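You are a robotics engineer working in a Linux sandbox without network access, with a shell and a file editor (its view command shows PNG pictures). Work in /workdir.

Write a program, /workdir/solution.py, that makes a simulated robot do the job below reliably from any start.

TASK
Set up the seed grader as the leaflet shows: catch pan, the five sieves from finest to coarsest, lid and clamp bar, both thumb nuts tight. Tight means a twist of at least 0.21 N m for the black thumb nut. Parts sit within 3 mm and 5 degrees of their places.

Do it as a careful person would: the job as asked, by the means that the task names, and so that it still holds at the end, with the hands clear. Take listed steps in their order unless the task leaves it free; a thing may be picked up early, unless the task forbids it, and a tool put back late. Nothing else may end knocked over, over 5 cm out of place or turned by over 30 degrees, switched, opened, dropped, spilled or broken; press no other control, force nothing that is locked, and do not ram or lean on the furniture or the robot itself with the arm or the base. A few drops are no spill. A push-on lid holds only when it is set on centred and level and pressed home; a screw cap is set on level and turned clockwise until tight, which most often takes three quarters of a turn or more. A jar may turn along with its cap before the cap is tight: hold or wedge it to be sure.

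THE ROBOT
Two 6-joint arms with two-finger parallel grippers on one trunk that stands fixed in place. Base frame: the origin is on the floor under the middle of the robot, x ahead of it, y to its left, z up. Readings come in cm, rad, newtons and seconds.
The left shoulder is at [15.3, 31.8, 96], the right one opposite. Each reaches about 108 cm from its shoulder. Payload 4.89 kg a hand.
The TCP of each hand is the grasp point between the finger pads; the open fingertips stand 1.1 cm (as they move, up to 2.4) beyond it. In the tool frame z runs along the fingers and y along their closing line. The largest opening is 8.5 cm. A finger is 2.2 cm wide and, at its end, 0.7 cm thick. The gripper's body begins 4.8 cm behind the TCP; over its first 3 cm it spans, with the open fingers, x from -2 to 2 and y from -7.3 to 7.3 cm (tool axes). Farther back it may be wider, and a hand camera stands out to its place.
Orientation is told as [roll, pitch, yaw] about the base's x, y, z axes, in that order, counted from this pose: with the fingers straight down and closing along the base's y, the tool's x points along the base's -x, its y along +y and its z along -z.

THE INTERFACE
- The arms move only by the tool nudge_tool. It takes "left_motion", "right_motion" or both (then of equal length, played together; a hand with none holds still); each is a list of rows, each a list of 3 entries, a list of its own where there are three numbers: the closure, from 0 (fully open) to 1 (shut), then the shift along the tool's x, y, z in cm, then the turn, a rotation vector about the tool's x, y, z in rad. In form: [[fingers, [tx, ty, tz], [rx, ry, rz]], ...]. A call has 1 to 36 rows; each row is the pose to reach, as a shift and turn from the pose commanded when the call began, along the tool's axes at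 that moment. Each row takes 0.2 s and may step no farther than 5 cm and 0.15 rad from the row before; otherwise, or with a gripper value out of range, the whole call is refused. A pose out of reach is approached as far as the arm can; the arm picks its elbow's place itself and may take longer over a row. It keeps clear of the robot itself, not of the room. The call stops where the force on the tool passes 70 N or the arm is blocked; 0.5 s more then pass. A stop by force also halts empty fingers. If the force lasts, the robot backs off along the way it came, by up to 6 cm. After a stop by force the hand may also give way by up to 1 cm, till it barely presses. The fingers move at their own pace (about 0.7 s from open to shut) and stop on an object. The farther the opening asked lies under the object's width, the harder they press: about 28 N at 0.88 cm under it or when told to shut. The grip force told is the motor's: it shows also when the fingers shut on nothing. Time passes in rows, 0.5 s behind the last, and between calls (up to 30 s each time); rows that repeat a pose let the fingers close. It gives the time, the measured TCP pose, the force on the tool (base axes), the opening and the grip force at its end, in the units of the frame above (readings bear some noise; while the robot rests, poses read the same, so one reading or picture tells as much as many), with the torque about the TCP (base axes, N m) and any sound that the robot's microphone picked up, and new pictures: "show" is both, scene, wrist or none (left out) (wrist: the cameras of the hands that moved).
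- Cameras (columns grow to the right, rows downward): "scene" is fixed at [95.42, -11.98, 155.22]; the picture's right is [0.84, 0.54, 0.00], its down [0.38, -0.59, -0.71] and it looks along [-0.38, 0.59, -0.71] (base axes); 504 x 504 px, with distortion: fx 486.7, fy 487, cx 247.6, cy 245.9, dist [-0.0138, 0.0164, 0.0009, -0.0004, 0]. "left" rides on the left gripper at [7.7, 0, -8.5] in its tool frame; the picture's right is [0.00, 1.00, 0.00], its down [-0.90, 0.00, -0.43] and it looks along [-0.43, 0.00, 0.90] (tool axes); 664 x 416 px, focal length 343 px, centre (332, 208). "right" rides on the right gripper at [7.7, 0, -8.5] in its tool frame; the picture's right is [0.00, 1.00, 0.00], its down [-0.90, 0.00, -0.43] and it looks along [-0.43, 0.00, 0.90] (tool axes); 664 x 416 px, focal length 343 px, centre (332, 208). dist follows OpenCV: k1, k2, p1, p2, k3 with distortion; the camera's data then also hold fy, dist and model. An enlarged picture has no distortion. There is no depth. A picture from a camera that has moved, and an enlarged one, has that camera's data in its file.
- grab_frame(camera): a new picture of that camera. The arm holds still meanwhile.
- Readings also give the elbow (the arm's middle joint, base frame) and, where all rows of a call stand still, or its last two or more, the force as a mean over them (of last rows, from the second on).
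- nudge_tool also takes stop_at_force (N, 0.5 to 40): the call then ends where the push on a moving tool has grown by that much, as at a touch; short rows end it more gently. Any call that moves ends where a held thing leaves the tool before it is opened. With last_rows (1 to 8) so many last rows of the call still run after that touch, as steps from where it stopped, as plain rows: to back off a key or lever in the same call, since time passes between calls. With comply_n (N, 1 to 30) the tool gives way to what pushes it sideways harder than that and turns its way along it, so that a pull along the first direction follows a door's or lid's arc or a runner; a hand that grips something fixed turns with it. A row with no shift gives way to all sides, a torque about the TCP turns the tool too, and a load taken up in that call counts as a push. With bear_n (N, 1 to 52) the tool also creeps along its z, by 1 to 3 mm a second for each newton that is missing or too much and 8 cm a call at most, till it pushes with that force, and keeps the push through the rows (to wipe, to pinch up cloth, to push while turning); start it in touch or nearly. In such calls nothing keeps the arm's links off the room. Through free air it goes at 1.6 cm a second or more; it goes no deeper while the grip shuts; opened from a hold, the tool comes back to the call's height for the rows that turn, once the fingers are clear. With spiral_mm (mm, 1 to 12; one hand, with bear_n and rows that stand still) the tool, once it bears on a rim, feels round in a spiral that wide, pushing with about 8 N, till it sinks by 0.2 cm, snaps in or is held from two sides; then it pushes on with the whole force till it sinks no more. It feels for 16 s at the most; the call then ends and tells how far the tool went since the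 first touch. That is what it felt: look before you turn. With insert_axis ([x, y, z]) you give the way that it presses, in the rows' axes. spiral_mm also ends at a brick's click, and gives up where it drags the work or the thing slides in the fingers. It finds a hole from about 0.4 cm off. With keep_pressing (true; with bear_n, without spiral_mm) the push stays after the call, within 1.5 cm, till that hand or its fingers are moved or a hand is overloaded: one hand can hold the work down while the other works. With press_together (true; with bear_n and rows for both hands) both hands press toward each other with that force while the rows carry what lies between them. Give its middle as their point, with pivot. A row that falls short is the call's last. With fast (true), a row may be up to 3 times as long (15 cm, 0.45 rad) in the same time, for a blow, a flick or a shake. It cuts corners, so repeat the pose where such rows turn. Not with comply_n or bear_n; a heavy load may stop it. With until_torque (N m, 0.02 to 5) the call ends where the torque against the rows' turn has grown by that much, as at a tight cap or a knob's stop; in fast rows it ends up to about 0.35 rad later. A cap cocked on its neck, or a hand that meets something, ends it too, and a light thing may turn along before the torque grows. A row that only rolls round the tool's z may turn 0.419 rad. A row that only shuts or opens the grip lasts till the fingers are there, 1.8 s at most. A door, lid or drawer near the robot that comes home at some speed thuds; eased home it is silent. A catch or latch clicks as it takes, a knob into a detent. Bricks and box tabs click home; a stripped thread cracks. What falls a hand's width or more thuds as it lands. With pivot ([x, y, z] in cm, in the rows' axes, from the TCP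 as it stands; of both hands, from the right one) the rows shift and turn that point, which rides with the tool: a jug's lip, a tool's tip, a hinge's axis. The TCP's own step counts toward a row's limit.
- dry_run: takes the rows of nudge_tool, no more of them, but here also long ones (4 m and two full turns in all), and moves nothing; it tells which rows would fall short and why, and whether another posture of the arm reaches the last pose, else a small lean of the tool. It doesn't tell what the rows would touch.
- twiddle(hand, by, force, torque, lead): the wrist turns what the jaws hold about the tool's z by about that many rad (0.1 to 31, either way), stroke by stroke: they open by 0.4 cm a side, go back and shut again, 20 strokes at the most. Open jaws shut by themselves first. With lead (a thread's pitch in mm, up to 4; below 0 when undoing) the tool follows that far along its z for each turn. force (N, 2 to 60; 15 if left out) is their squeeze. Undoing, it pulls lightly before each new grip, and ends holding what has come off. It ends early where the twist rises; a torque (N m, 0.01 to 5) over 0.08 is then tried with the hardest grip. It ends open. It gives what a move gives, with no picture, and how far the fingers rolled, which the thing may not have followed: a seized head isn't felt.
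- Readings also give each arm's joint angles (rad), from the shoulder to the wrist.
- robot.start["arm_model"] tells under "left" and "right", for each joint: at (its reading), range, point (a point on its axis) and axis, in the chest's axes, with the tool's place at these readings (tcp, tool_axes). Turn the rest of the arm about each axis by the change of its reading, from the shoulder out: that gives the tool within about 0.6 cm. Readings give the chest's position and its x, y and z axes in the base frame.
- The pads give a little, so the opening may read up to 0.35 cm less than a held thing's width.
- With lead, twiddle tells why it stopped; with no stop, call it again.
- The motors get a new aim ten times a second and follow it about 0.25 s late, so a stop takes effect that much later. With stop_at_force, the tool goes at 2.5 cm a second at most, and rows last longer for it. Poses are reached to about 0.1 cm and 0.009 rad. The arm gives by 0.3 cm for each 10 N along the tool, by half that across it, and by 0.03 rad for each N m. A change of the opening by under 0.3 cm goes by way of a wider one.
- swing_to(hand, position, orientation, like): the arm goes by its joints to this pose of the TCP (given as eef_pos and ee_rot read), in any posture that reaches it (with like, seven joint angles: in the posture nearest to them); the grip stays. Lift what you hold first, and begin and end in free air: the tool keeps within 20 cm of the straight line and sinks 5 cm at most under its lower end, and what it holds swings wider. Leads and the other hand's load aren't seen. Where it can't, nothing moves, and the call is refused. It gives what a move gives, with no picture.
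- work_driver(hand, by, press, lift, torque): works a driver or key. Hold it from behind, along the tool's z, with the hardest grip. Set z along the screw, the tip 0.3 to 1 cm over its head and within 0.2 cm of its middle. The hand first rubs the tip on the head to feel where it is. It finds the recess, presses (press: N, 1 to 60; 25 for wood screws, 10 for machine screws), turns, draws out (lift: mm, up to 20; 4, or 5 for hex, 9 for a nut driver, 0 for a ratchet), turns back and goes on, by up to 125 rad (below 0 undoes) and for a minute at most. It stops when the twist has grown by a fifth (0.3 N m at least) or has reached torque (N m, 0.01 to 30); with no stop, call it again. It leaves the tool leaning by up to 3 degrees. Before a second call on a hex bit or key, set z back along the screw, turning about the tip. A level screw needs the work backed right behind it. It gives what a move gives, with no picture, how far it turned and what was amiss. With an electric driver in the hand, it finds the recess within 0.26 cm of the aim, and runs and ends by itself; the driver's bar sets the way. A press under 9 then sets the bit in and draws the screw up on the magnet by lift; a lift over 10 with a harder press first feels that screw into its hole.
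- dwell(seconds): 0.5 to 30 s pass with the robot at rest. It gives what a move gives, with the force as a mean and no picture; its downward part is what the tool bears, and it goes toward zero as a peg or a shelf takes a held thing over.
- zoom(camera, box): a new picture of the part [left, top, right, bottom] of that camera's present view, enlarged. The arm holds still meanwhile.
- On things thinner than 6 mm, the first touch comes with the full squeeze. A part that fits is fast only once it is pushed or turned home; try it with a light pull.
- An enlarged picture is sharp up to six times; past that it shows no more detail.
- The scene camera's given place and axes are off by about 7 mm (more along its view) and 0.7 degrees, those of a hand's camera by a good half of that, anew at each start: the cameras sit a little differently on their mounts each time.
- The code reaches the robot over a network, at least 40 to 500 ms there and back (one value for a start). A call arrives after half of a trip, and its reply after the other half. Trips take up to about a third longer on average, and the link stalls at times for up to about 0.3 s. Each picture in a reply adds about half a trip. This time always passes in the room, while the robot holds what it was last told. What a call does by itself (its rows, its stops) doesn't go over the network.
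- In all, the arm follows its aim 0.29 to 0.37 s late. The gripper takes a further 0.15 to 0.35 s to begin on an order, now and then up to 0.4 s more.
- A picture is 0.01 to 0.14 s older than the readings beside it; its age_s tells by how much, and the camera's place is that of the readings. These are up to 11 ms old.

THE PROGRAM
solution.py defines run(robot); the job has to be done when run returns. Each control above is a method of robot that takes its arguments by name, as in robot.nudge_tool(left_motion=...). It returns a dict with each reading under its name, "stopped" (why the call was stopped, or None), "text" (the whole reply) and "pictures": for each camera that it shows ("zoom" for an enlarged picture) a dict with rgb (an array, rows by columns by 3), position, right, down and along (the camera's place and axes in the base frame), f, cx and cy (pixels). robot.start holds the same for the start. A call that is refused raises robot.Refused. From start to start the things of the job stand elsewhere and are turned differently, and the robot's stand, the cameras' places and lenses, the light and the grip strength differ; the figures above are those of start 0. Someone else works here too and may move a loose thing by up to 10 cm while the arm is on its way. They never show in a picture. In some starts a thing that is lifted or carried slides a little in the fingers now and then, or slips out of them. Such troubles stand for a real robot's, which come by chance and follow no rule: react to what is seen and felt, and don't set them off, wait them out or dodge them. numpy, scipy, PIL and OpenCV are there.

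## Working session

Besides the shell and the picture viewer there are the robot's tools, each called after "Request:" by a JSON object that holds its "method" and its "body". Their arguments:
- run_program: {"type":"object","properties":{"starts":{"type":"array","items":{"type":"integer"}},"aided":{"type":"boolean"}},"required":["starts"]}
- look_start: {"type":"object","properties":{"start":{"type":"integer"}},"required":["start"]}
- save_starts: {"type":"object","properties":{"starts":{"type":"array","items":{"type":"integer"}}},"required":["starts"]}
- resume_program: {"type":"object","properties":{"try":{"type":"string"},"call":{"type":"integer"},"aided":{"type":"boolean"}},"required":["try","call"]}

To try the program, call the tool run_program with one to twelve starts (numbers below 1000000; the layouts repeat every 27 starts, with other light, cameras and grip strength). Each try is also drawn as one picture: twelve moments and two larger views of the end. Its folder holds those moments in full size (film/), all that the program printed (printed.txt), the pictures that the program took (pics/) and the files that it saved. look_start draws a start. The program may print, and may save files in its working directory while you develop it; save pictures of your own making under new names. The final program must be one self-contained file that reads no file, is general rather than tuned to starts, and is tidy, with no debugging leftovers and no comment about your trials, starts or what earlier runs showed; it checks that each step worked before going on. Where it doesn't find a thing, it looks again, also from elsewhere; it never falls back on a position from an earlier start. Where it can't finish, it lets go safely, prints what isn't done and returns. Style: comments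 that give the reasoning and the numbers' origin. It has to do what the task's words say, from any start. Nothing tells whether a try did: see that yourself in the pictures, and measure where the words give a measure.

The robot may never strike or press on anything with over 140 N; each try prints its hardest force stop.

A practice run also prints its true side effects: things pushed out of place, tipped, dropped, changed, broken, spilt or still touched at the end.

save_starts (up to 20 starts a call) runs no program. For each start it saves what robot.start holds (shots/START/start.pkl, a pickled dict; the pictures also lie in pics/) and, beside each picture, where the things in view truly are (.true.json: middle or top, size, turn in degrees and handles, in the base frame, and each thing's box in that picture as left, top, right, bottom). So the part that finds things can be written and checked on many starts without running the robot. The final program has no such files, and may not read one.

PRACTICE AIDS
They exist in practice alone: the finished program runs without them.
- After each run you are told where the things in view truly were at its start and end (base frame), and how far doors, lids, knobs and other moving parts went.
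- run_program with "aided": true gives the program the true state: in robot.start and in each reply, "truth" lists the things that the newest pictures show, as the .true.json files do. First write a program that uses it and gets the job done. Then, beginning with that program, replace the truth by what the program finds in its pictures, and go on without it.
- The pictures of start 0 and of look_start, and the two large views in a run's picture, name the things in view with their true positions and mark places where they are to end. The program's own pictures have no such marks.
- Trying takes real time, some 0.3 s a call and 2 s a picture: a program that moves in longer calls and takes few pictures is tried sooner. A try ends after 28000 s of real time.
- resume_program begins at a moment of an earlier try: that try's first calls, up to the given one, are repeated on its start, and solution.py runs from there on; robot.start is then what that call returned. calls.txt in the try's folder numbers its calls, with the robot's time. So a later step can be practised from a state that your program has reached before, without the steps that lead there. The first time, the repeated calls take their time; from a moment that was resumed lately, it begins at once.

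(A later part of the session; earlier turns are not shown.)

```bash
cd /workdir && cat src/40_plan.py
```

```text
# ------------------------------------------------------------------------------------------
# The bench as far as it is known, and how to take hold of what lies on it
# ------------------------------------------------------------------------------------------
# Where a part lies or is to go: the middle of its underside, and its heading.
Place = namedtuple('Place', 'at yaw')

# Below -30 degrees the camera, then under the hand, would sweep things off the bench.
PITCHES = np.radians([-30, -25, -20, *range(-16, 17, 2), 20, 25, 30, 35, 40, 45, 50])
LEANS = np.radians(np.arange(-45, 61, 5))       # all that keep the hand off a bare bench
CANT = 0.21                     # at more, the higher pad would pass over the 1.2 cm bar


def open_gap(shape):
    return min(shape.width + SPARE_GAP, FULL_GAP)


def grip_height(shape, pitch):
    """The TCP's height above a part's underside that puts the pads' lowest corner at `low`."""
    return shape.low + fingertip(shape.width) * np.cos(pitch) + 0.95 * abs(np.sin(pitch))


def clear_lift(name, axes):
    """A lift that takes the pads off a fallen part, or that part off the rods."""
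    return half_height(PARTS[name].shape, axes) + ROD_TOP - PARTS['clamp bar'].level


def holding(at, pitch, offset, height, cant, yaw):
    """Poses of a hand that holds a part level at `at`."""
    pitch, offset, height, cant, yaw = np.broadcast_arrays(pitch, offset, height, cant, yaw)
    up = np.cos(cant)[..., None] * UP + np.sin(cant)[..., None] * heading(yaw - np.pi / 2)
    tcp = at + offset[..., None] * heading(yaw) + height[..., None] * up
    turns = Rotation.from_euler('yxz', np.stack([pitch, cant, yaw], -1).reshape(-1, 3))
    return np.concatenate([tcp, turns.as_euler('xyz').reshape(tcp.shape)], -1)


def yaws_at(shape, place, step):
    """The pads must lie along the bar's sides; round parts may be taken from any side."""
    return place.yaw + np.radians(np.arange(0, 360, 180 if shape is BAR else step))


def merits(room, side, shape, poses, lifts):
    """How good these holding poses are: mostly their clearance, up to 1.5 cm.

    The hand also has to rise from them by each of `lifts`.  A stretched arm and a wrist near
    its stop count against a pose, as they leave no room for corrections.
    """
    flat = poses.reshape(-1, 6)
    merit = np.full(len(flat), 1.5)
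    for lift in lifts:
        good = merit > 0
        if good.any():
            merit[good] = np.minimum(merit[good], room.clearance(
                side, shifted(flat[good], lift * UP), gripper_balls(open_gap(shape))))
    arm = posture(side, shifted(flat, max(lifts) * UP))
    ease = (1 - 0.12 * np.clip(2.5 - arm.spare, 0, 3) - 0.01 * abs(arm.roll)
            - 0.5 * np.maximum(abs(arm.roll) - 2.6, 0) - 0.1 * abs(flat[:, 4]))
    return np.where(merit > 0, merit * ease, -1.0).reshape(poses.shape[:-1])


def longest_stroke(merit):
    """Count and last index of the longest run of usable yaws, which go once round."""
    best, run = (0, 0), 0
    for index, usable in enumerate(np.tile(merit > 0.45, 2)):
        run = run + 1 if usable else 0
        best = max(best, (min(run, len(merit)), index % len(merit)))
    return best


class Site:
    """A place to take a part from or to bring it to, with the room that a hand has there.

    depth: how far the part goes into a rim or down a rod; lifts: the lowest and highest that the
    hand gets there, counted from its holding pose; step: degrees between the yaws tried.
    """

    def __init__(self, room, shape, place, depth, lifts, step, screwed=False):
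        self.room, self.shape, self.place, self.depth = room, shape, place, depth
        self.lifts, self.step, self.screwed = lifts, step, screwed

    def rate(self, grips):
        """The merit of each grip at its best yaw; a nut also needs a good stroke to be turned."""
        yaws = yaws_at(self.shape, self.place, self.step)
        result = np.zeros(len(grips))
        for side in SIDES:
            mine = [i for i, grip in enumerate(grips) if grip.side == side]
            if not mine:
                continue
            numbers = np.array([grips[i][1:] for i in mine])
            poses = holding(self.place.at, *numbers.T[..., None], yaws)
            merit = merits(self.room, side, self.shape, poses, self.lifts)
            result[mine] = merit.max(1)
            if self.screwed:
                stroke = np.array([longest_stroke(row)[0] - 1 for row in merit]) * self.step
                result[mine] = np.minimum(stroke / 115, 1) * 1.5 - 0.5 * abs(poses[:, 0, 4])
        return result

    def options(self, grip):
        poses = holding(self.place.at, *grip[1:], yaws_at(self.shape, self.place, 2))
        poses[:, 5] = posture(grip.side, poses).yaw
        return poses, merits(self.room, grip.side, self.shape, poses, self.lifts)

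    def pose(self, grip, near_yaw):
        """The best holding pose for this grip; of equally good ones that nearest `near_yaw`."""
        poses, merit = self.options(grip)
        best = (merit - 0.02 * abs(poses[:, 5] - near_yaw)).argmax()
        if merit[best] <= 0:
            raise Trouble(f'the {grip.side} hand has no room at {self.place.at.round(1)}')
        return poses[best]

    def stroke(self, grip):
        """The pose from which a nut can be turned clockwise farthest, and how far that is."""
        poses, merit = self.options(grip)
        count, last = longest_stroke(merit)
        if count < 15:
            raise Trouble(f'the {grip.side} hand has no room to turn the nut')
        whole = np.radians(2 * (count - 1))
        angle = min(whole, 4.0)
        return poses[last] - (0, 0, 0, 0, 0, (whole - angle) / 2), angle


def grips_for(shape, sides):
    offsets = (-3.0, 0.0, 3.0) if shape is BAR else (0.0,)
    return [Grip(side, pitch, offset, grip_height(shape, pitch))
            for side in sides for pitch in PITCHES for offset in offsets]


def best_grip(grips, here, there):
    """Merit and grip that suit two sites best, given their ratings.

    Off its middle the bar is held less surely.  With the camera under a leaning hand, the held
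    part is seen edge on.
    """
    merit = 0.85 * np.minimum(here, there) + 0.15 * np.maximum(here, there)
    merit -= [0.06 * abs(grip.offset) + 0.5 * max(-0.25 - grip.pitch, 0) for grip in grips]
    merit[np.minimum(here, there) <= 0] = -np.inf
    return merit.max(), grips[merit.argmax()]


class Bench:
    """Where everything is, as last seen."""

    def __init__(self):
        self.stand = None           # Place
        self.loose = {}             # name: Place, of the parts that lie on the bench
        self.fitted = {}            # name: height of the underside, of the parts on the stand
        self.tall = []              # the box round the leaflet, once it is found
        self.area = []              # outline of where things were found: surely bench top

    def rod(self, which):
        return self.stand.at * (1, 1, 0) + which * ROD_OFFSET * heading(self.stand.yaw)

    def seat(self, name):
        """Where the part is, or is to be put, on the stand."""
        part = PARTS[name]
        return Place(self.rod(part.rod) + self.fitted.get(name, part.level) * UP, self.stand.yaw)

    def room(self, without=(), stack=True):
        room = Room()
        if not len(self.area):      # before the first look the leaflet may be anywhere
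            room.add_cylinder((0, 0), 200.0, TABLE + LEAFLET_HEIGHT)
        if self.stand is None:
            return room
        # The pads come within 0.95 cm of the base by design; 0.5 cm less keeps that from
        # hiding how near they are to the rods.
        room.add_block(*self.stand, BASE_HALF, BASE_TOP if stack else BASE_TOP - 0.5)
        for which in (-1, 1):
            room.add_cylinder(self.rod(which), ROD_RADIUS, ROD_TOP - THREAD_LENGTH)
            if which not in without:
                room.add_cylinder(self.rod(which), THREAD_RADIUS, ROD_TOP)
        places = dict(self.loose)
        if stack:
            places.update({name: self.seat(name) for name in self.fitted})
        for name, (at, yaw) in places.items():
            shape = PARTS[name].shape
            if name in without:
                continue
            if shape is BAR:
                room.add_block(at, yaw, BAR_HALF, at[2] + shape.height, at[2])
            else:
                room.add_cylinder(at, shape.radius, at[2] + shape.height, at[2])
        for box in self.tall:
            room.add_box(*box)
        return room

    def widen_area(self):
        points = [*self.area, *(place.at[:2] for place in (self.stand, *self.loose.values()))]
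        self.area = cv2.convexHull(np.float32(points))[:, 0].astype(float)

    def inset(self, points):
        """How far within the known bench area the points lie."""
        edges = np.roll(self.area, -1, 0) - self.area
        inward = unit(np.stack([-edges[:, 1], edges[:, 0]], -1))
        return (points[..., :2] @ inward.T - dot(self.area, inward)).min(-1)

    def carrying_toll(self, shape, points):
        """A part is best carried low and over bare bench, where a slip does least harm."""
        below = points * (1, 1, 0) + TABLE * UP
        return (1 + (points[..., 2] - CRUISE).clip(0) / 5 + (-self.inset(points)).clip(0, 6)
                + (shape.radius + 1.5 - self.room().distance(below)).clip(0, 2))

    def site_on_bench(self, name, place, step=4):
        return Site(self.room([name]), PARTS[name].shape, place, 0.0, (0, LOOK_LIFT), step)

    def site_on_stand(self, name):
        part, seat = PARTS[name], self.seat(name)
        depth = ROD_TOP - part.level if part.shape in (BAR, NUT) else NESTING
        if part.shape is not NUT:
            return Site(self.room([name], stack=False), part.shape, seat, depth,
                        (0, depth + HOVER), 2)
        screwed = name in self.fitted
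        return Site(self.room([part.rod, name, 'clamp bar']), NUT, seat, depth,
                    (screwed * (NUT_HOME - seat.at[2]), depth + HOVER), 6, screwed)

    def site_for(self, name, spot):
        return self.site_on_bench(name, spot) if spot else self.site_on_stand(name)

    def free_spots(self, name):
        """Up to 14 places, well apart, where the part could be put down with room round it."""
        low, high = self.area.min(0), self.area.max(0)
        points = grid(np.arange(low[0], high[0]), np.arange(low[1], high[1]), [TABLE])
        space = np.minimum(self.room([name]).distance(points) - PARTS[name].shape.radius, 5)
        space = np.minimum(space, self.inset(points)) - 0.02 * norm(points - self.stand.at)
        spots = []
        while len(spots) < 14 and space.max() > 0.5:
            spots.append(points[space.argmax()])
            space[norm(points - spots[-1]) < 5] = 0
        yaws = np.arange(6) * np.pi / 6 if PARTS[name].shape is BAR else [0.0]
        return [Place(at, yaw) for at in spots for yaw in yaws]

    def plan_drag(self, name, grips, least):
        """A canted grip and a spot to drag the part to, both of more merit than `least`, or None.

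        Close beside or behind the stand only a canted hand has room.  Its hold is too poor for
        lifting, but 6 cm along the bench bring the part out into the open.
        """
        shape, (at, yaw) = PARTS[name].shape, self.loose[name]
        site = self.site_on_bench(name, self.loose[name], 2)
        # The cant brings the lower fingertip 0.4 cm down; a dragged bar may be held at its end.
        canted = [Grip(side, pitch, 2 * offset, height + max(0.6 - shape.low, 0.15), cant)
                  for side, pitch, offset, height, _ in grips for cant in (-CANT, CANT)]
        merit = site.rate(canted)
        if merit.max() <= least:
            return None
        grip, best = canted[merit.argmax()], None
        pose, body = site.pose(grip, 0.0), part_balls(shape, at, turned(yaw * UP))[:, :3]
        for way in heading(np.arange(12) * np.pi / 6):
            shifts = np.arange(7)[:, None] * way
            rooms = (site.room.distance(body + shifts[:, None]).min(1),
                     site.room.clearance(grip.side, shifted(pose, shifts),
                                         gripper_balls(open_gap(shape))))
            if all(room.min() > min(room[0] - 0.05, 1.0) for room in rooms):
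                spot = Place(at + shifts[-1], yaw)
                merit = self.site_on_bench(name, spot, 16).rate(grips).max()
                if merit > least:
                    least, best = merit, (grip, spot)
        return best

    def plan_righting(self, name, middle, axes, sides):
        """The hand and pose with which to turn a fallen part upright, and the shape it grips.

        The pads have to close along its level diameter; leaning the hand then turns it up.
        """
        shape, up = PARTS[name].shape, axes[:, 2]
        at = middle - shape.height / 2 * up
        waist, floor = (shape.height + shape.low) / 2, at[2] + shape.low
        if up[2] < 0.9:
            floor = TABLE + 0.25
            if shape is LID:            # its plate is as wide as a dish
                waist, shape = NESTING, DISH
        way = axes[:, 0] if shape is BAR else up
        poses = grid([0], [0], [0], [0], LEANS, yaws_at(shape, Place(at, bearing(way)), 6))
        poses = poses[abs(tool_axes(poses)[..., 1] @ up) < 0.3]
        tool = tool_axes(poses)
        # The pads reach 0.9 cm past the part's waist, unless their corners would meet the floor.
        poses[:, :3] = at + waist * up - (fingertip(shape.width) - 0.9) * tool[..., 2]
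        poses[:, 2] = np.maximum(poses[:, 2], floor + grip_height(shape, poses[:, 4]) - shape.low)
        upright = wrap(poses[:, 4] - np.arctan2(heading(poses[:, 5]) @ up, up[2]))
        cost = (4 * abs(tool[..., 1] @ up) + 0.3 * (upright ** 2 + poses[:, 4] ** 2)
                + 3 * abs(upright - upright.clip(LEANS[0], LEANS[-1])))
        lifts = (0, clear_lift(name, axes))
        merit = np.array([merits(self.room([name]), side, shape, poses, lifts) for side in sides])
        if merit.max() <= 0:
            raise Trouble(f'no hand can get at the fallen {name}')
        side, best = divmod((merit * np.exp(-cost)).argmax(), len(poses))
        return sides[side], poses[best], shape

    def plan(self, name, sides, relay_cost):
        """The grip for the part's next move, and a spot to put it down at, if it needs one.

        Where no grip suits both its place on the bench and its seat, the part goes to a spot
        from which it can be taken anew, by the other hand or at another pitch.
        """
        grips = grips_for(PARTS[name].shape, sides)
        start = self.loose[name]
        here = self.site_on_bench(name, start).rate(grips)
        drag = here.max() < 0.4 and self.plan_drag(name, grips, max(here.max(), 0))
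        if drag:
            return drag
        there = self.site_on_stand(name).rate(grips)
        merit, grip = best_grip(grips, here, there)
        best = (merit, grip, None)
        bound = min(best_grip(grips, site, np.full(len(grips), 1.5))[0] for site in (here, there))
        if merit < bound - relay_cost:
            for spot in self.free_spots(name):
                midway = self.site_on_bench(name, spot, 16).rate(grips)
                first, grip = best_grip(grips, here, midway)
                second = best_grip(grips, midway, there)[0]
                detour = (norm(spot.at - start.at) + norm(spot.at - self.stand.at)
                          - norm(start.at - self.stand.at))
                merit = 0.9 * min(first, second) + 0.1 * max(first, second)
                merit -= relay_cost + 0.003 * detour
                if min(first, second) > 0 and merit > best[0]:
                    best = (merit, grip, spot)
        if best[0] == -np.inf:
            raise Trouble(f'no hand can get at the {name}')
        return best[1:]
```

```bash
cd /workdir && cat src/50_see.py src/60_find.py
```

```text
# ------------------------------------------------------------------------------------------
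# Measuring in pictures: the known edges of a part are laid onto the edges that a picture shows
# ------------------------------------------------------------------------------------------
class View:
    """A picture without distortion, its camera, and what the robot hides of it."""

    def __init__(self, camera, picture, body, mount):
        self.camera, self.rgb = camera, np.asarray(picture['rgb'], np.uint8)
        # cx and cy count from the picture's corner, OpenCV from the first pixel's middle.
        self.f, self.centre = picture['f'], np.array([picture['cx'], picture['cy']]) - 0.5
        self.given = np.array([picture[key] for key in ('position', 'right', 'down', 'along')])
        self.body = body
        self.remount(mount)

    def remount(self, mount):
        """Corrects the camera's given place by a shift and a turn in its own axes."""
        self.eye = self.given[0] + mount[:3] @ self.given[1:]
        self.axes = turned(mount[3:]).T @ self.given[1:]
        self.cover = None

    def hide(self, more):
        """Counts more balls among what blocks the view."""
        self.body, self.cover = np.vstack([self.body, *more]), None

    def depth(self, points):
        return np.maximum((points - self.eye) @ self.axes[2], 0.1)

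    def project(self, points):
        across = (points - self.eye) @ self.axes[:2].T
        return self.centre + self.f * across / self.depth(points)[..., None]

    def rays(self, pixels):
        return unit((pixels - self.centre) / self.f @ self.axes[:2] + self.axes[2])

    def covered(self):
        """For each pixel, the depth of what blocks the view there; 1000 where nothing does."""
        if self.cover is None:
            self.cover = np.full(self.rgb.shape[:2], 1e3, np.float32)
            depth = self.depth(self.body[:, :3])
            rim = heading(np.arange(12) * np.pi / 6) @ self.axes
            for ball, far in sorted(zip(self.body, depth), key=lambda pair: -pair[1]):
                if far > ball[3] + 1:
                    outline = self.project(ball[:3] + (ball[3] + 0.15) * rim)
                    cv2.fillConvexPoly(self.cover, outline.astype(np.int32), far - ball[3])
        return self.cover

    def shows(self, points):
        """Which of the points lie in the picture and not behind the robot."""
        pixels = np.array(self.project(points), np.float32, ndmin=3)
        cover = cv2.remap(self.covered(), pixels, None, cv2.INTER_NEAREST)
        return cover.reshape(points.shape[:-1]) > self.depth(points)

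    def sample(self, pixels, blur=0.0):
        """The colours at a table of pixels, from the picture blurred by about that many."""
        picture = blurred(self, max(round(2 * np.log2(max(blur, 0.1))), -2))
        return cv2.remap(picture, np.float32(pixels), None, cv2.INTER_LINEAR,
                         borderMode=cv2.BORDER_REPLICATE)


@lru_cache(maxsize=10)
def blurred(view, level):
    """The picture in linear light, where an edge lies at the middle of its slope."""
    linear = cv2.LUT(view.rgb, np.linspace(0, 1, 256, dtype=np.float32) ** 2.2)
    return cv2.GaussianBlur(linear, None, 2 ** (level / 2))


def circle(radius, height, count, x=0.0):
    """An edge, as rows of a point and the way it runs there: anticlockwise seen from above."""
    angles = (np.arange(count) + 0.5) * 2 * np.pi / count
    return np.stack([radius * heading(angles) + (x, 0, height), heading(angles + np.pi / 2)], 1)


def line(start, end, count):
    points = np.linspace(start, end, 2 * count + 1)[1::2]
    return np.stack([points, np.tile(unit(np.subtract(end, start)), (count, 1))], 1)


def oblong(half, height, counts):
    corners = [(sx * half[0], sy * half[1], height)
               for sx, sy in ((-1, -1), (1, -1), (1, 1), (-1, 1), (-1, -1))]
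    return np.vstack([line(corners[i], corners[i + 1], counts[i % 2]) for i in range(4)])


def facing(edge, eye, sign=1):
    """That part of an edge whose wall faces the eye, or with sign -1 faces away."""
    return edge[sign * dot(np.cross(edge[:, 1], UP), eye - edge[:, 0]) > 0]


def rounded(core, radius, eye):
    """The outline of a rod or a rounded edge, given its core."""
    aside = unit(np.cross(core[:, 1], eye - core[:, 0]))
    return np.stack([core[:, 0] + radius * aside, core[:, 1]], 1)


def edges_of(shape, eye):
    """The edges of a part that show from `eye`, both in the part's own frame."""
    if shape is BAR:                    # top face and holes; upside down it is the same
        return [oblong(np.subtract(BAR_HALF, 0.03), 1.2, (24, 8)),
                circle(0.5, 1.2, 16, -ROD_OFFSET), circle(0.5, 1.2, 16, ROD_OFFSET)]
    if shape is STAND:                  # the pan's ring, the base's rounded edges, the rods
        core = np.subtract(BASE_HALF, 0.45)
        edges = [circle(3.63, 5.0, 48), circle(4.3, 5.0, 48),
                 rounded(facing(oblong(core, 3.95, (16, 10)), eye, -1), 0.45, eye),
                 rounded(facing(oblong(core, 0.45, (16, 10)), eye), 0.45, eye)]
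        for x in (-ROD_OFFSET, ROD_OFFSET):
            edges += [rounded(line((x, 0, a), (x, 0, b), 8), ROD_RADIUS, eye)
                      for a, b in ((12.0, 22.0), (22.0, 12.0))]
            edges += [circle(0.33, ROD_TOP - TABLE, 12, x)]
        return edges
    if eye[2] < shape.height:           # from below: the foot, and the wall's near edges
        foot = {DISH: (3.55, 3.15), LID: (3.55,), NUT: (0.9, 0.42)}[shape]
        radius, top = {DISH: (3.9, 3.2), LID: (3.9, 0.8), NUT: (1.5, 1.8)}[shape]
        return [*(circle(ring, 0.0, 36) for ring in foot), circle(radius, 0.6, 60),
                facing(circle(radius, top, 60), eye)]
    if shape is DISH:                   # the rim's two edges, and the wall's lower one
        return [circle(3.87, 3.2, 60), circle(3.67, 3.2, 48), facing(circle(3.9, 0.6, 36), eye)]
    if shape is LID:                    # the plate, and the knob's outline
        return [circle(3.9, 0.8, 60), facing(circle(1.38, 2.3, 36), eye, -1),
                facing(circle(1.4, 0.9, 36), eye)]
    return [circle(1.4, 1.9, 36), circle(0.42, 1.9, 20), facing(circle(1.5, 0.6, 20), eye)]


# A part's place and axes as one picture has them.  support: how well the picture bears the
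# edges out, 0 for clutter and near 1 at best; points, normals, pixels: the edges as found.
Sighting = namedtuple('Sighting', 'at axes support view points normals pixels')

# Steps in hue count double: shadows, wood grain and wire mesh change only the brightness.
COLOUR_AXES = np.float32([[1, 1, 1], [2.4, -2.4, 0], [1.4, 1.4, -2.8]]).T / 3
FAINT = 0.06                    # a slope, as a share of the brightness, that counts as half an edge


def in_picture(view, points, ways):
    """The pixels of points on edges that run those ways, and the edges' normals there."""
    pixels = view.project(points)
    return pixels, unit(view.project(points + 0.01 * ways) - pixels)[..., ::-1] * (1, -1)


def trace(view, shape, at, axes):
    """The edge points in view: in the part's frame, as pixels, their normals, and their share."""
    edges = np.vstack(edges_of(shape, (view.eye - at) @ axes))
    seen = view.shows(at + edges[:, 0] @ axes.T)
    local, ways = edges[seen, 0], edges[seen, 1]
    return local, *in_picture(view, at + local @ axes.T, ways @ axes.T), seen.mean()


def slopes(view, pixels, normals, offsets, blur):
    """How steeply the colour changes across and along the edges, at offsets across them."""
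    centres = pixels[:, None] + offsets[:, None] * normals[:, None]
    across = max(blur, 0.6) * normals[:, None]
    along = 1.5 * across[..., ::-1] * (1, -1)
    a, b, c, d = (view.sample(centres + i * across + j * along, blur) @ COLOUR_AXES
                  for i in (-1, 1) for j in (-1, 1))
    brightness = (a + b + c + d)[..., 0].mean(1, keepdims=True) + 0.1
    return norm(a + b - c - d) / brightness, norm(a - b + c - d) / brightness / 1.5


def agreement(across, along):
    """1 on a clear edge that runs as it should, -1 on one that crosses it, 0 on none."""
    return (across ** 2 - along ** 2) / (across ** 2 + along ** 2 + FAINT ** 2)


def fit(view, shape, at, axes, freedoms):
    """Lays a part's edges onto the picture; None if too little of it is in view.

    Each of `freedoms` is a shift and a turn by which the part may lie off `at` and `axes`, either
    way.  All their combinations are tried on ever finer grids, since the nearest edge is often
    the wrong one; least squares then give the last fraction of a pixel.
    """
    freedoms = np.array(freedoms, float)
    trials = grid(*[np.linspace(-1, 1, 13)] * len(freedoms))
    gone, span = np.zeros(len(freedoms)), np.inf        # span: pixels searched either way
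    while True:
        local, pixels, normals, share = trace(view, shape, at, axes)
        if share < (0.3 if shape is STAND else 0.45):       # a stack hides the stand's ring
            return None
        arms = local @ axes.T
        rates = np.stack([dot(view.project(at + arms + 0.01 * (way[:3] + np.cross(way[3:], arms)))
                              - pixels, normals) for way in freedoms], 1) / 0.01
        _, gains, mixes = np.linalg.svd(rates / np.sqrt(len(rates)), full_matrices=False)
        span = min(span / 3, gains[0])
        if span > 1.8:
            # What hardly shows, as a move along the line of sight, stays open till it does.
            moves = trials * (span / np.maximum(gains, span)) @ mixes
            moves = moves[abs(gone + moves).max(1) < 1.2]
            step = max(span / 12, 0.3)
            index = np.rint(moves @ rates.T / step).astype(int)
            most = abs(index).max()
            merit = agreement(*slopes(view, pixels, normals, step * np.arange(-most, most + 1),
                                      span / 9))
            move = moves[merit[np.arange(len(pixels)), index + most].sum(1).argmax()]
        else:
            offsets = np.linspace(-1.6, 1.6, 33)
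            across, along = slopes(view, pixels, normals, offsets, 0.7)
            peaks = np.arange(len(pixels)), across.argmax(1)
            found, merit = offsets[peaks[1]], agreement(across[peaks], along[peaks])
            good = (abs(found) < 1.55) & (merit > 0.3)
            move = np.zeros(len(freedoms))
            for _ in range(4):
                weighted = rates.T * good * merit / (1 + ((rates @ move - found) / 0.6) ** 2)
                move = np.linalg.solve(weighted @ rates + np.eye(len(move)), weighted @ found)
        gone = gone + move
        at, axes = at + move @ freedoms[:, :3], turned(move @ freedoms[:, 3:]) @ axes
        if span <= 1.8:
            support = (merit / (1 + (rates @ move - found) ** 4)).mean()
            return Sighting(at, axes, support, view, local[good], normals[good],
                            (pixels + found[:, None] * normals)[good])


def on_bench(shape, reach):
    """The freedoms of a part that lies flat, somewhere within `reach`."""
    ways = np.diag([reach, reach, 0, 0, 0, reach / 8])
    return ways[[0, 1, 5] if shape in (BAR, STAND) else [0, 1]]


def place_of(sighting):
    return Place(sighting.at, bearing(sighting.axes[:, 0]))


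def reconcile(sightings):
    """The cameras' mounts that make their pictures agree, and the places that follow.

    `sightings` lists, for each name, that thing as seen from different places.
    """
    views = {seen.view for row in sightings.values() for seen in row}
    cameras = sorted({view.camera for view in views})
    # The stated errors of the mounts: 0.7 cm and 0.7 degrees, a good half of that on a hand.
    errors = np.outer([1 if camera == 'scene' else 0.55 for camera in cameras],
                      np.repeat([0.7, 0.012], 3)).ravel()

    def unpack(values):
        places = [Place(np.array([x, y, TABLE]), yaw)
                  for x, y, yaw in values[len(errors):].reshape(-1, 3)]
        return dict(zip(cameras, values[:len(errors)].reshape(-1, 6))), dict(zip(sightings, places))

    def misfits(values):
        mounts, places = unpack(values)
        result = [values[:len(errors)] / errors]
        for view in views:
            view.remount(mounts[view.camera])
        for name, row in sightings.items():
            at, yaw = places[name]
            result.append([(yaw - place_of(row[0]).yaw) / 0.02])    # round parts show no yaw
            axes = turned(yaw * UP)
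            for seen in row:
                way = np.sign(seen.axes[:, 0] @ axes[:, 0])         # both ends look alike
                pixels = seen.view.project(at + seen.points * (way, way, 1) @ axes.T)
                result.append(dot(pixels - seen.pixels, seen.normals))
        return np.concatenate(result)

    values = np.concatenate([0 * errors] + [(*row[0].at[:2], place_of(row[0]).yaw)
                                            for row in sightings.values()])
    for pixels in (3.0, 0.4):           # misfits beyond these count for less
        values = least_squares(misfits, values, x_scale='jac', loss='soft_l1', f_scale=pixels,
                               max_nfev=10).x
    misfits(values)
    return unpack(values)


# ------------------------------------------------------------------------------------------
# Finding things in pictures
# ------------------------------------------------------------------------------------------
MAP_STEP = 0.25                 # cm to a pixel of the maps that are searched

# The support below which a sighting is clutter.  Shapes are sought in this order, as the
# stand's ring and the lid could pass for a dish, and the lid's knob for a nut.
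LEAST_SUPPORT = {STAND: 0.42, LID: 0.66, BAR: 0.57, DISH: 0.42, NUT: 0.58}
HUES = {'red sieve': 6, 'orange sieve': 25, 'yellow sieve': 45, 'green sieve': 117,
        'blue sieve': 217}
GREY = 0.27                     # steel that mirrors the bench stays below this saturation


def doubled(x, y):
    """A direction at twice its angle, so that it's all one which side of an edge is brighter."""
    return np.stack([x * x - y * y, 2 * x * y], -1)


def edge_field(picture):
    """The doubled normal of the edge at each pixel, of length 1 where there is a clear one."""
    colours = np.sqrt(picture) @ COLOUR_AXES
    dx, dy = cv2.Sobel(colours, -1, 1, 0), cv2.Sobel(colours, -1, 0, 1)
    return doubled(dx, dy).sum(2) / (dot(dx, dx) + dot(dy, dy) + 0.02)[..., None]


def likely_places(view, shape, middle, reach):
    """Places within `reach` of `middle` where the picture has edges like the part's top face.

    The picture is redrawn as a map at the height of that face, where its outline has the same
    size all over.
    """
    height = 0.8 if shape is LID else shape.height
    steps = np.arange(-reach - shape.radius, reach + shape.radius, MAP_STEP)
    points = grid(middle[0] + steps, middle[1] + steps, [middle[2] + height])
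    points = points.reshape(len(steps), len(steps), 3)
    blur = 0.4 * MAP_STEP * view.f / norm(view.eye - middle)
    field = edge_field(view.sample(view.project(points), blur)) * view.shows(points)[..., None]

    edges = np.vstack(edges_of(shape, 100 * UP))
    edges = edges[abs(edges[:, 0, 2] - height) < 0.1]
    size = int(shape.radius / MAP_STEP) + 2
    yaws = np.radians(np.arange(0, 180, 4 if shape is BAR else 180))
    matches = []
    for yaw in yaws:
        at, way = (edges @ turned(yaw * UP).T).transpose(1, 2, 0)
        cells = tuple(np.rint(at[:2] / MAP_STEP).astype(int) + size)
        kernel = np.zeros((2 * size + 1, 2 * size + 1, 2), np.float32)
        np.add.at(kernel, cells, doubled(-way[0], way[1]) / len(edges))    # x runs down the map
        matches.append(sum(cv2.filter2D(field[..., i], -1, kernel[..., i]) for i in (0, 1)))
    match, which = np.max(matches, 0), np.argmax(matches, 0)
    peaks = np.argwhere((match == cv2.dilate(match, np.ones((9, 9)))) & (match > 0.45))
    peaks = sorted(map(tuple, peaks), key=lambda cell: -match[cell])[:5 if shape is STAND else 14]
    turns = np.radians(np.arange(0, 180, 10 if shape is STAND else 180))
    return [Place(points[cell] - height * UP, yaws[which[cell]] + turn)
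            for cell in peaks for turn in turns]


def colour_of(seen, radius, height):
    """Median hue (degrees), saturation and brightness on a circle about a part's axis."""
    points = seen.at + circle(radius, height, 36)[:, 0] @ seen.axes.T
    points = points[seen.view.shows(points) | ~seen.view.shows(points).any()]
    colours = seen.view.sample(seen.view.project(points)[None])[0] ** (1 / 2.2) + 1e-3
    brightness = colours.max(1, keepdims=True)
    middle = np.median(colours / brightness, 0) * np.median(brightness)
    return cv2.cvtColor(np.float32([[middle]]), cv2.COLOR_RGB2HSV)[0, 0]


def kind_of(shape, seen, rigour=1.0):
    """What a sighting shows, if its edges and colours are right for that shape; else None."""
    if seen is None or seen.support < rigour * LEAST_SUPPORT[shape]:
        return None
    if shape is DISH:
        hue, saturation, _ = colour_of(seen, 3.7, 2.2)
        if saturation < GREY:
            return 'catch pan'
        return min(HUES, key=lambda name: abs(wrap(hue - HUES[name], 360)))
    from_below = (seen.view.eye - seen.at) @ seen.axes[:, 2] < shape.height
    if shape is LID:                    # a dark knob on a white plate
        plate, knob = colour_of(seen, 3.2, 0.8), colour_of(seen, 0.9, 2.4)
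        return 'lid' if plate[1] < GREY and (from_below or knob[2] < 0.88 * plate[2]) else None
    if shape is NUT and seen.axes[2, 2] < 0.5:      # tipped over, it shows its hub
        hub, body = colour_of(seen, 0.65, 0.1), colour_of(seen, 1.2, 1.2)
        brass = abs(hub[0] - 45) < 20 and hub[1] > body[1] + 0.18
        glinting = hub[2] > max(0.85, 1.35 * body[2]) and body[1] < GREY
        return 'nut' if brass or glinting else None
    if shape is NUT:                    # evenly black, with a still darker hole
        hole, inner, top = (colour_of(seen, radius, 1.9) for radius in (0.15, 0.68, 1.1))
        holed = hole[2] < (1 - 0.3 * rigour ** 2) * top[2]
        return 'nut' if holed and top[1] < GREY and inner[2] < 1.25 * top[2] else None
    return 'clamp bar' if shape is BAR else 'stand'


def kind(name):
    """The two nuts look alike."""
    return 'nut' if name.endswith('nut') else name


def spot_in_view(view):
    """The middle of the part of the bench that a view takes in, and that part's radius."""
    ray = view.rays(np.array(view.rgb.shape[1::-1]) / 2)
    distance = (view.eye[2] - TABLE) / max(-ray[2], 0.3)
    middle = np.append((view.eye + distance * ray)[:2], TABLE)
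    return middle, min(0.65 * distance * view.rgb.shape[1] / view.f, 45.0)


def confirm(view, name, place, reach):
    """The sighting of a thing near where it is known to lie, or None."""
    shape = shape_of(name)
    seen = fit(view, shape, place.at, turned(place.yaw * UP), on_bench(shape, reach))
    return seen if kind_of(shape, seen, 0.75) == kind(name) else None


def identify(view):
    """Kind and sighting of each thing that the view shows on the bench."""
    found = []
    for shape in LEAST_SUPPORT:
        fits = [fit(view, shape, at, turned(yaw * UP), on_bench(shape, 0.7))
                for at, yaw in likely_places(view, shape, *spot_in_view(view))]
        for seen in sorted(filter(None, fits), key=lambda seen: -seen.support):
            what = kind_of(shape, seen)
            if what and not any(overlap(what, seen.at, other, place_of(sighting))
                                for other, sighting in found):
                found.append((what, seen))
    return found


def overlap(name, at, other, place):
    """Whether a thing at `at` would have its middle within another, or the other way round."""
    away = abs((at - place.at) @ turned(place.yaw * UP))[:2]
    if shape_of(other) in (BAR, STAND):
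        return (away < (BAR_HALF if shape_of(other) is BAR else BASE_HALF)).all()
    return norm(away) < min(max(shape_of(name).radius, shape_of(other).radius), DISH.radius)


def shape_of(name):
    return {'stand': STAND, 'nut': NUT}.get(name) or PARTS[name].shape


def printed_points(views):
    """Points well above the bench that two of the views share, triangulated from features."""
    sift, features = cv2.SIFT_create(contrastThreshold=0.02), []
    for view in views:
        keys, codes = sift.detectAndCompute(np.uint8(view.rgb.mean(2)), None)
        if len(keys) > 1:
            features.append((view.eye, view.rays(cv2.KeyPoint_convert(keys)), codes))
    points = []
    for (a, a_rays, a_codes), (b, b_rays, b_codes) in combinations(features, 2):
        for best, second in cv2.BFMatcher().knnMatch(a_codes, b_codes, k=2):
            u, v = a_rays[best.queryIdx], b_rays[best.trainIdx]
            if best.distance < 0.85 * second.distance and u @ v < 0.99 and norm(a - b) > 5:
                s, t = np.linalg.lstsq(np.column_stack([u, -v]), b - a, rcond=None)[0]
                # The cameras' directions are good to about a degree.
                if min(s, t) > 14 and norm(a + s * u - b - t * v) < 0.015 * max(s, t):
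                    points.append((t * (a + s * u) + s * (b + t * v)) / (s + t))
    points = np.reshape(points, (-1, 3))
    return points[(points[:, 2] > TABLE + 2.5) & (points[:, 2] < TABLE + LEAFLET_HEIGHT)]


def find_leaflet(views):
    """A box round the leaflet: the leaning sheet on which most of the points lie, or None."""
    points = printed_points(views) - TABLE * UP
    if len(points) < 25:
        return None
    best = (0,)
    for back in heading(np.radians(np.arange(360))):
        feet = points @ back - points[:, 2] * np.tan(LEAFLET_LEAN)
        votes = np.exp(-(feet - feet[:, None]) ** 2).sum(1)
        if votes.max() > best[0]:
            best = (votes.max(), back, feet, feet[votes.argmax()])
    votes, back, feet, foot = best
    if votes < 20:
        return None
    along, slope = np.cross(back, UP), np.cos(LEAFLET_LEAN) * UP + np.sin(LEAFLET_LEAN) * back
    origin, length = TABLE * UP + foot * back, LEAFLET_HEIGHT / np.cos(LEAFLET_LEAN)

    # Its sides are the two lines up the sheet, a width apart, that the views show best.
    step, evidence = 0.2, 0
    offsets = np.median(points[abs(feet - foot) < 1.2] @ along) + np.arange(-40, 40, step)
    lines = origin + offsets[:, None, None] * along + np.arange(1, length)[:, None] * slope
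    for view in views:
        pixels, normals = (np.vstack(part) for part in in_picture(view, lines, slope))
        merit = agreement(*slopes(view, pixels, normals, np.zeros(1), 1.5))
        merit = (merit.reshape(len(lines), -1) * view.shows(lines)).mean(1)
        evidence = evidence + cv2.dilate(merit, np.ones((5, 1)))[:, 0]
    apart = round(LEAFLET_WIDTH / step)
    sides = np.array([evidence[:-apart], evidence[apart:]])
    middle = offsets[(sides.min(0) + sides.mean(0)).argmax()] + LEAFLET_WIDTH / 2
    # The box reaches from 0.5 cm before the sheet to 14 cm behind it, where its prop stands.
    axes = np.column_stack([along, np.cross(slope, along), slope])
    return (origin + axes @ (middle, 6.75, length / 2), axes,
            (LEAFLET_WIDTH / 2 + 0.5, 7.25, length / 2 + 0.5))
```

```bash
cd /workdir && cat src/65_fallen.py src/70_eyes.py
```

```text
# ------------------------------------------------------------------------------------------
# Finding a part that has fallen, and may lie any way up
# ------------------------------------------------------------------------------------------
SIGHT_LINES = Rotation.random(150, random_state=0).apply(UP)

# Likeness and twice the support, added up; clutter of the right colour stays below these.
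LEAST_EVIDENCE = {DISH: 1.7, LID: 1.8, BAR: 1.7, NUT: 1.25}


@lru_cache(maxsize=None)
def outlines(shape, count):
    """So many edge points about the part's middle, as seen along each of the sight lines.

    Seen from the side, a round part also shows the outline of its wall.
    """
    middle, result = shape.height / 2 * UP, []
    for sight in SIGHT_LINES:
        eye = middle + 35 * sight
        edges, walls = edges_of(shape, eye), round(24 * norm(sight[:2]) ** 2)
        if walls and shape in (DISH, NUT):
            ends = 0.7 * UP, (shape.height - 0.1) * UP
            edges += [rounded(line(*ends[::way], walls), shape.radius, eye) for way in (1, -1)]
        edges = np.vstack(edges) - (middle, 0 * UP)
        result.append(edges[np.arange(count) * len(edges) // count])
    return np.array(result)


def likeness(fields, shape, middles, axes, count):
    """How well the views' edge fields bear out each of these poses of a part, from 0 to 1.

    A ring seen edge on would fit any straight line, so the normals' common part is left out.
    """
    total = 0
    for view, field in fields.items():
        sights = np.einsum('ni,nij->nj', view.eye - middles, axes)
        edges = outlines(shape, count)[(sights @ SIGHT_LINES.T).argmax(1)]
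        points, ways = (edges[:, :, i] @ axes.transpose(0, 2, 1) for i in (0, 1))
        pixels, normals = in_picture(view, middles[:, None] + points, ways)
        found = cv2.remap(field, np.float32(pixels), None, cv2.INTER_LINEAR)
        wanted = doubled(normals[..., 0], normals[..., 1])
        total = total + (found * (wanted - wanted.mean(1, keepdims=True))).sum((1, 2))
    return total / count / len(fields)


def guesses(shape, around, seat, random, count):
    """Random poses in which a part may have come to rest: on the bench, the base or its seat."""
    seated, on_base = random.random((2, count)) < 0.08
    tilts = random.uniform(-0.3, np.pi + 0.3, (count, 1)).clip(0, np.pi)
    tilts[seated | (shape is BAR)] /= 6
    axes = turned(random.uniform(0, 2 * np.pi, (count, 1)) * UP) @ turned(tilts * (0, 1, 0))
    middles = around + random.normal(size=(count, 3)) * (11, 11, 0)
    middles[:, 2] = np.where(on_base, BASE_TOP, TABLE) + half_height(shape, axes)
    middles[seated] = seat + shape.height / 2 * UP + random.normal(size=(seated.sum(), 3))
    return middles, axes


def thinned(middles, axes, merit, count):
    """The best poses, but only one of those that are much alike."""
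    order = np.argsort(-merit)
    kinds = np.rint(np.hstack([middles / 2, 1.2 * axes[..., 2]]))[order]
    best = order[np.sort(np.unique(kinds, axis=0, return_index=True)[1])[:count]]
    return middles[best], axes[best], merit[best]


def likely_poses(views, shape, around, seat, room):
    """Middles, axes and likeness of the few poses near `around` that fit all the views best.

    Many random poses are tried on blurred edges.  The best are varied, step by step, as the
    edges get sharper and the worse ones drop out.
    """
    random = np.random.default_rng(0)
    sharp = {view: edge_field(blurred(view, -1)) * (view.covered() > 100)[..., None]
             for view in views}

    def fields_for(spread):
        return {view: cv2.GaussianBlur(field, None, spread * view.f / norm(view.eye - around))
                for view, field in sharp.items()}

    def rated(middles, axes, count=48):
        free = ((room.distance(middles) > max(shape.height / 2 - NESTING - 0.3, 0.1))
                & (middles[:, 2] - half_height(shape, axes) > TABLE - 0.6))
        return middles, axes, likeness(fields, shape, middles, axes, count) * free

    size = min(shape.radius, DISH.radius)
    coarse = 0.2 * np.sqrt(size)
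    fields = fields_for(coarse)
    batches = [thinned(*rated(*guesses(shape, around, seat, random, 4000), 24), 100)
               for _ in range(80)]
    middles, axes, merit = thinned(*map(np.concatenate, zip(*batches)), 1000)
    for spread, count in np.geomspace((coarse, 400), (0.03, 14), 8):
        fields = fields_for(spread)
        if shape is not BAR and len(middles) < 100:     # turned over, it would look much the same
            middles = np.vstack([middles, middles + NESTING * axes[..., 2]])
            axes = np.vstack([axes, axes * (1, -1, -1)])
        middles, axes, merit = rated(middles, axes)
        for _ in range(16 + 4000 // len(merit)):
            shifts, turns = spread * random.laplace(size=(2, len(merit), 3)) * random.random()
            trials = rated(middles + shifts, turned(1.5 * turns / size) @ axes)
            better = trials[2] > merit
            for kept, trial in zip((middles, axes, merit), trials):
                kept[better] = trial[better]
        middles, axes, merit = thinned(middles, axes, merit, round(count))
    return middles, axes, merit


def locate(views, name, around, bench):
    """The middle and the axes of a part within some 20 cm of `around`, or None."""
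    shape, room = shape_of(name), bench.room([name])
    # The stand's ring could pass for the pan, and one nut for the other.
    room.add_cylinder(bench.stand.at, DISH.radius, BASE_TOP + NESTING)
    for other, place in bench.loose.items():
        if kind(other) == kind(name):
            room.add_cylinder(place.at, 1.5 * NUT.radius, ROD_TOP)
    best, most = None, LEAST_EVIDENCE[shape]
    for middle, axes, merit in zip(*likely_poses(views, shape, around, bench.seat(name).at, room)):
        at = middle - shape.height / 2 * axes[:, 2]
        fits = list(filter(None, (fit(view, shape, at, axes, np.eye(2, 6) / 10) for view in views)))
        if sum(kind_of(shape, seen, 0.5) == kind(name) for seen in fits) >= 2:
            evidence = merit + 2 * np.mean([seen.support for seen in fits])
            if evidence > most:
                best, most = (middle, axes), evidence
    return best




# ------------------------------------------------------------------------------------------
# Keeping track of the bench
# ------------------------------------------------------------------------------------------
SPREAD = 60.0                   # parts are sought this far from the stand; no arm gets farther
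CLOSE_UP_SUPPORT = 0.33         # enough to know a part by, where it is expected
CAMERA = np.array([7.7, 0.0, -8.5])                     # in the tool frame
GAZE = np.array([-np.sin(0.3), 0.0, np.cos(0.3)])       # the middle of what the fingers leave free


def viewpoints(room, side, target, distance, lowest, count):
    """Free poses with the TCP above `lowest` that look at `target`, from sides well apart."""
    poses = grid([0], [0], [0], [0], np.radians(np.arange(-30, 51, 5)),
                 np.radians(np.arange(0, 360, 10)))
    poses[:, :3] = target - tool_axes(poses) @ (CAMERA + distance * GAZE)
    poses[:, 2] = np.maximum(poses[:, 2], lowest)
    poses = poses[room.clearance(side, poses, gripper_balls(FULL_GAP)) > OPEN_AIR]
    if not len(poses):
        return []
    poses[:, 5] = posture(side, poses).yaw
    spread = min(np.ptp(poses[:, 5]), 3.6) / max(count - 1, 1)
    wanted = np.mean([poses[:, 5].min(), poses[:, 5].max()])
    wanted = wanted + spread * (np.arange(count) - (count - 1) / 2)
    return [poses[(abs(poses[:, 5] - yaw) + abs(poses[:, 4])).argmin()] for yaw in wanted]


def best_of(fits, least):
    """The sighting with most support, if that is more than `least`; else None."""
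    return max((seen for seen in fits if seen and seen.support > least),
               key=lambda seen: seen.support, default=None)


def best_agreed(sightings):
    """The sightings round the place that has most support, the nearest camera's first.

    Before its mount is measured, the scene camera may put a thing 4 cm off.
    """
    groups = [[other for other in sightings if norm(other.at - seen.at) < 4.5]
              for seen in sightings]
    group = max(groups, key=lambda group: sum(seen.support ** 2 for seen in group), default=[])
    return sorted(group, key=lambda seen: norm(seen.view.eye - seen.at))


class Eyes:
    """Takes pictures and enters what they show in the bench's record."""

    def __init__(self, robot, hands, bench):
        self.robot, self.hands, self.bench = robot, hands, bench
        self.mounts = {}            # camera: its shift and turn from the given place

    def view(self, camera, box=None):
        if box is None:
            picture = self.robot.grab_frame(camera=camera)['pictures'][camera]
        else:
            picture = self.robot.zoom(camera=camera, box=box)['pictures']['zoom']
        arms = [robot_balls(side, hand.aim, gripper_balls(min(round(hand.gap, 1), FULL_GAP)))
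                for side, hand in self.hands.items()]
        body = np.vstack([np.column_stack([centres[0], radii]) for centres, radii in arms])
        return View(camera, picture, body, self.mounts.get(camera, np.zeros(6)))

    def hide_stack(self, view):
        """Counts the parts on the stand among what blocks the view."""
        seats = {name: self.bench.seat(name) for name in self.bench.fitted}
        view.hide([part_balls(shape_of(name), at, turned(yaw * UP))
                   for name, (at, yaw) in seats.items()])

    def scene_views(self):
        """The scene in four overlapping enlargements, which are sharper and undistorted."""
        height, width = self.robot.start['pictures']['scene']['rgb'].shape[:2]
        return [self.view('scene', [x * width // 9, y * height // 9,
                                    (x + 5) * width // 9, (y + 5) * height // 9])
                for x in (0, 4) for y in (0, 4)]

    def on_the_bench(self):
        """The names of the parts that ought to lie on the bench."""
        held = [hand.load.name for hand in self.hands.values() if hand.load]
        return [name for name in PARTS if name not in self.bench.fitted and name not in held]

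    def believable(self, name, seen):
        """False for a part that would be in the stand, far off, or drawn on the leaflet."""
        stand = self.bench.stand
        for centre, axes, half in self.bench.tall:
            sight = (np.linspace(seen.view.eye, seen.at, 60) - centre) @ axes
            if (abs(sight) < half).all(1).any():
                return False
        return norm(seen.at - stand.at) < SPREAD and not overlap(name, seen.at, 'stand', stand)

    def take_stock(self, views, found):
        """Works out the cameras' mounts and all places from the things found in the views."""
        sightings = {'stand': best_agreed([seen for what, seen in found if what == 'stand'])}
        self.bench.stand = place_of(sightings['stand'][0])
        for name in self.on_the_bench():
            taken = {other: place_of(row[0]) for other, row in sightings.items() if row}
            sightings[name] = best_agreed([
                seen for what, seen in found if what == kind(name) and self.believable(name, seen)
                and all(norm(seen.at - place.at) > 4.5 for other, place in taken.items()
                        if kind(other) == what)])
        for reach in (1.0, 0.4, None):
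            mounts, places = reconcile({name: row for name, row in sightings.items() if row})
            if reach:
                rows = [[confirm(view, *item, reach) for item in places.items()] for view in views]
                sightings = {name: list(filter(None, row)) for name, *row in zip(places, *rows)}
                if not sightings['stand']:
                    raise Trouble('the pictures disagree on where the stand is')
        self.mounts.update(mounts)
        self.bench.stand, self.bench.loose = places.pop('stand'), places
        if not self.bench.tall:
            self.bench.tall = list(filter(None, [find_leaflet(views)]))
        for name in list(places):
            if not any(self.believable(name, seen) for seen in sightings[name]):
                del places[name]
        self.bench.widen_area()

    def notice(self, view):
        """Enters the parts that a view shows, moved or not, and gives their names."""
        loose, shown = self.bench.loose, []
        self.hide_stack(view)
        for name, place in loose.items():
            seen = confirm(view, name, place, 0.7)
            if seen:
                loose[name] = place_of(seen)
                shown.append(name)
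        for what, seen in identify(view):
            names = [name for name in self.on_the_bench()
                     if kind(name) == what and name not in shown]
            if names and self.believable(what, seen) and not any(
                    overlap(what, seen.at, other, loose[other]) for other in shown):
                # Of two nuts it is the one that lay near, or else the one that is missing.
                name = min(names, key=lambda n: norm(loose[n].at - seen.at) if n in loose else 12)
                loose[name] = place_of(seen)
                shown.append(name)
        return shown

    def take_in_hand(self, hand, name, place):
        """Notes how the fingers have shut on a part that still stands, if it is between them.

        Its height is known at this moment, so one picture tells the rest to 0.05 cm.
        """
        axes, freedoms = turned(hand.aim[5] * UP), np.eye(3, 6) * [[0.6], [0.6], [0.2]]
        seen = fit(self.view(hand.side), shape_of(name), place.at, axes, freedoms)
        if seen and seen.support > CLOSE_UP_SUPPORT:
            hand.note_load(name, np.append(seen.at[:2], place.at[2]), axes)

    def load_has_slid(self, hand):
        """Sees whether the load has slid or tipped between the pads, and if so notes how.

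        From so near, a move along the line of sight is only known to 0.2 cm.  So the record
        stands unless the picture clearly speaks against it.
        """
        name, shape = hand.load.name, shape_of(hand.load.name)
        view, (at, axes) = self.view(hand.side), hand.load_at(hand.pose)
        ways = np.kron(np.eye(2), turned(hand.aim[5] * UP).T)[[0, 1, 2, 4]]
        fits = [fit(view, shape, at, axes, ways * np.array(reach)[:, None]) for reach in
                ((0.1, 0.12, 0.1, 0.015), (0.3, 0.12, 0.45, 0.08), (0.5, 0.12, 1.3, 0.25))]
        slid = best_of(fits, max(CLOSE_UP_SUPPORT, fits[0].support + 0.1 if fits[0] else 0))
        if slid:
            hand.note_load(name, slid.at, slid.axes)
        return bool(slid)

    def shows_seated(self, view, name):
        """Whether the view shows the part on its seat.

        The stand isn't fixed, and turns a little as a nut is tightened.  So its place is checked
        too: by its own edges or, once the stack hides them, by the two nuts.
        """
        bench = self.bench

        def seen_near(shape, place):
            places = [place] + (likely_places(view, NUT, place.at, 3.0) if shape is NUT else [])
            seen = best_of([fit(view, shape, at, turned(yaw * UP), on_bench(shape, 0.7))
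                            for at, yaw in places], 0.45 if shape is NUT else CLOSE_UP_SUPPORT)
            return seen and place_of(seen)

        part, stand = seen_near(shape_of(name), bench.seat(name)), None
        if all(nut in bench.fitted for nut in NUTS):
            a, b = (seen_near(NUT, bench.seat(nut)) for nut in NUTS)
            if not (a and b and abs(norm((a.at - b.at)[:2]) - 2 * ROD_OFFSET) < 0.4):
                return False
            stand = Place((a.at + b.at) / 2, bearing(a.at - b.at))
        elif 'clamp bar' not in bench.fitted:
            self.hide_stack(view)
            stand = seen_near(STAND, bench.stand)
        # One picture is good to 0.2 cm; the first look, from all sides, is better than that.
        if stand and (norm((stand.at - bench.stand.at)[:2])
                      + ROD_OFFSET * abs(wrap(stand.yaw - bench.stand.yaw))) > 0.2:
            bench.stand = Place(np.append(stand.at[:2], TABLE), stand.yaw)
        return bool(part) and norm(part.at - bench.seat(name).at) < 0.5
```

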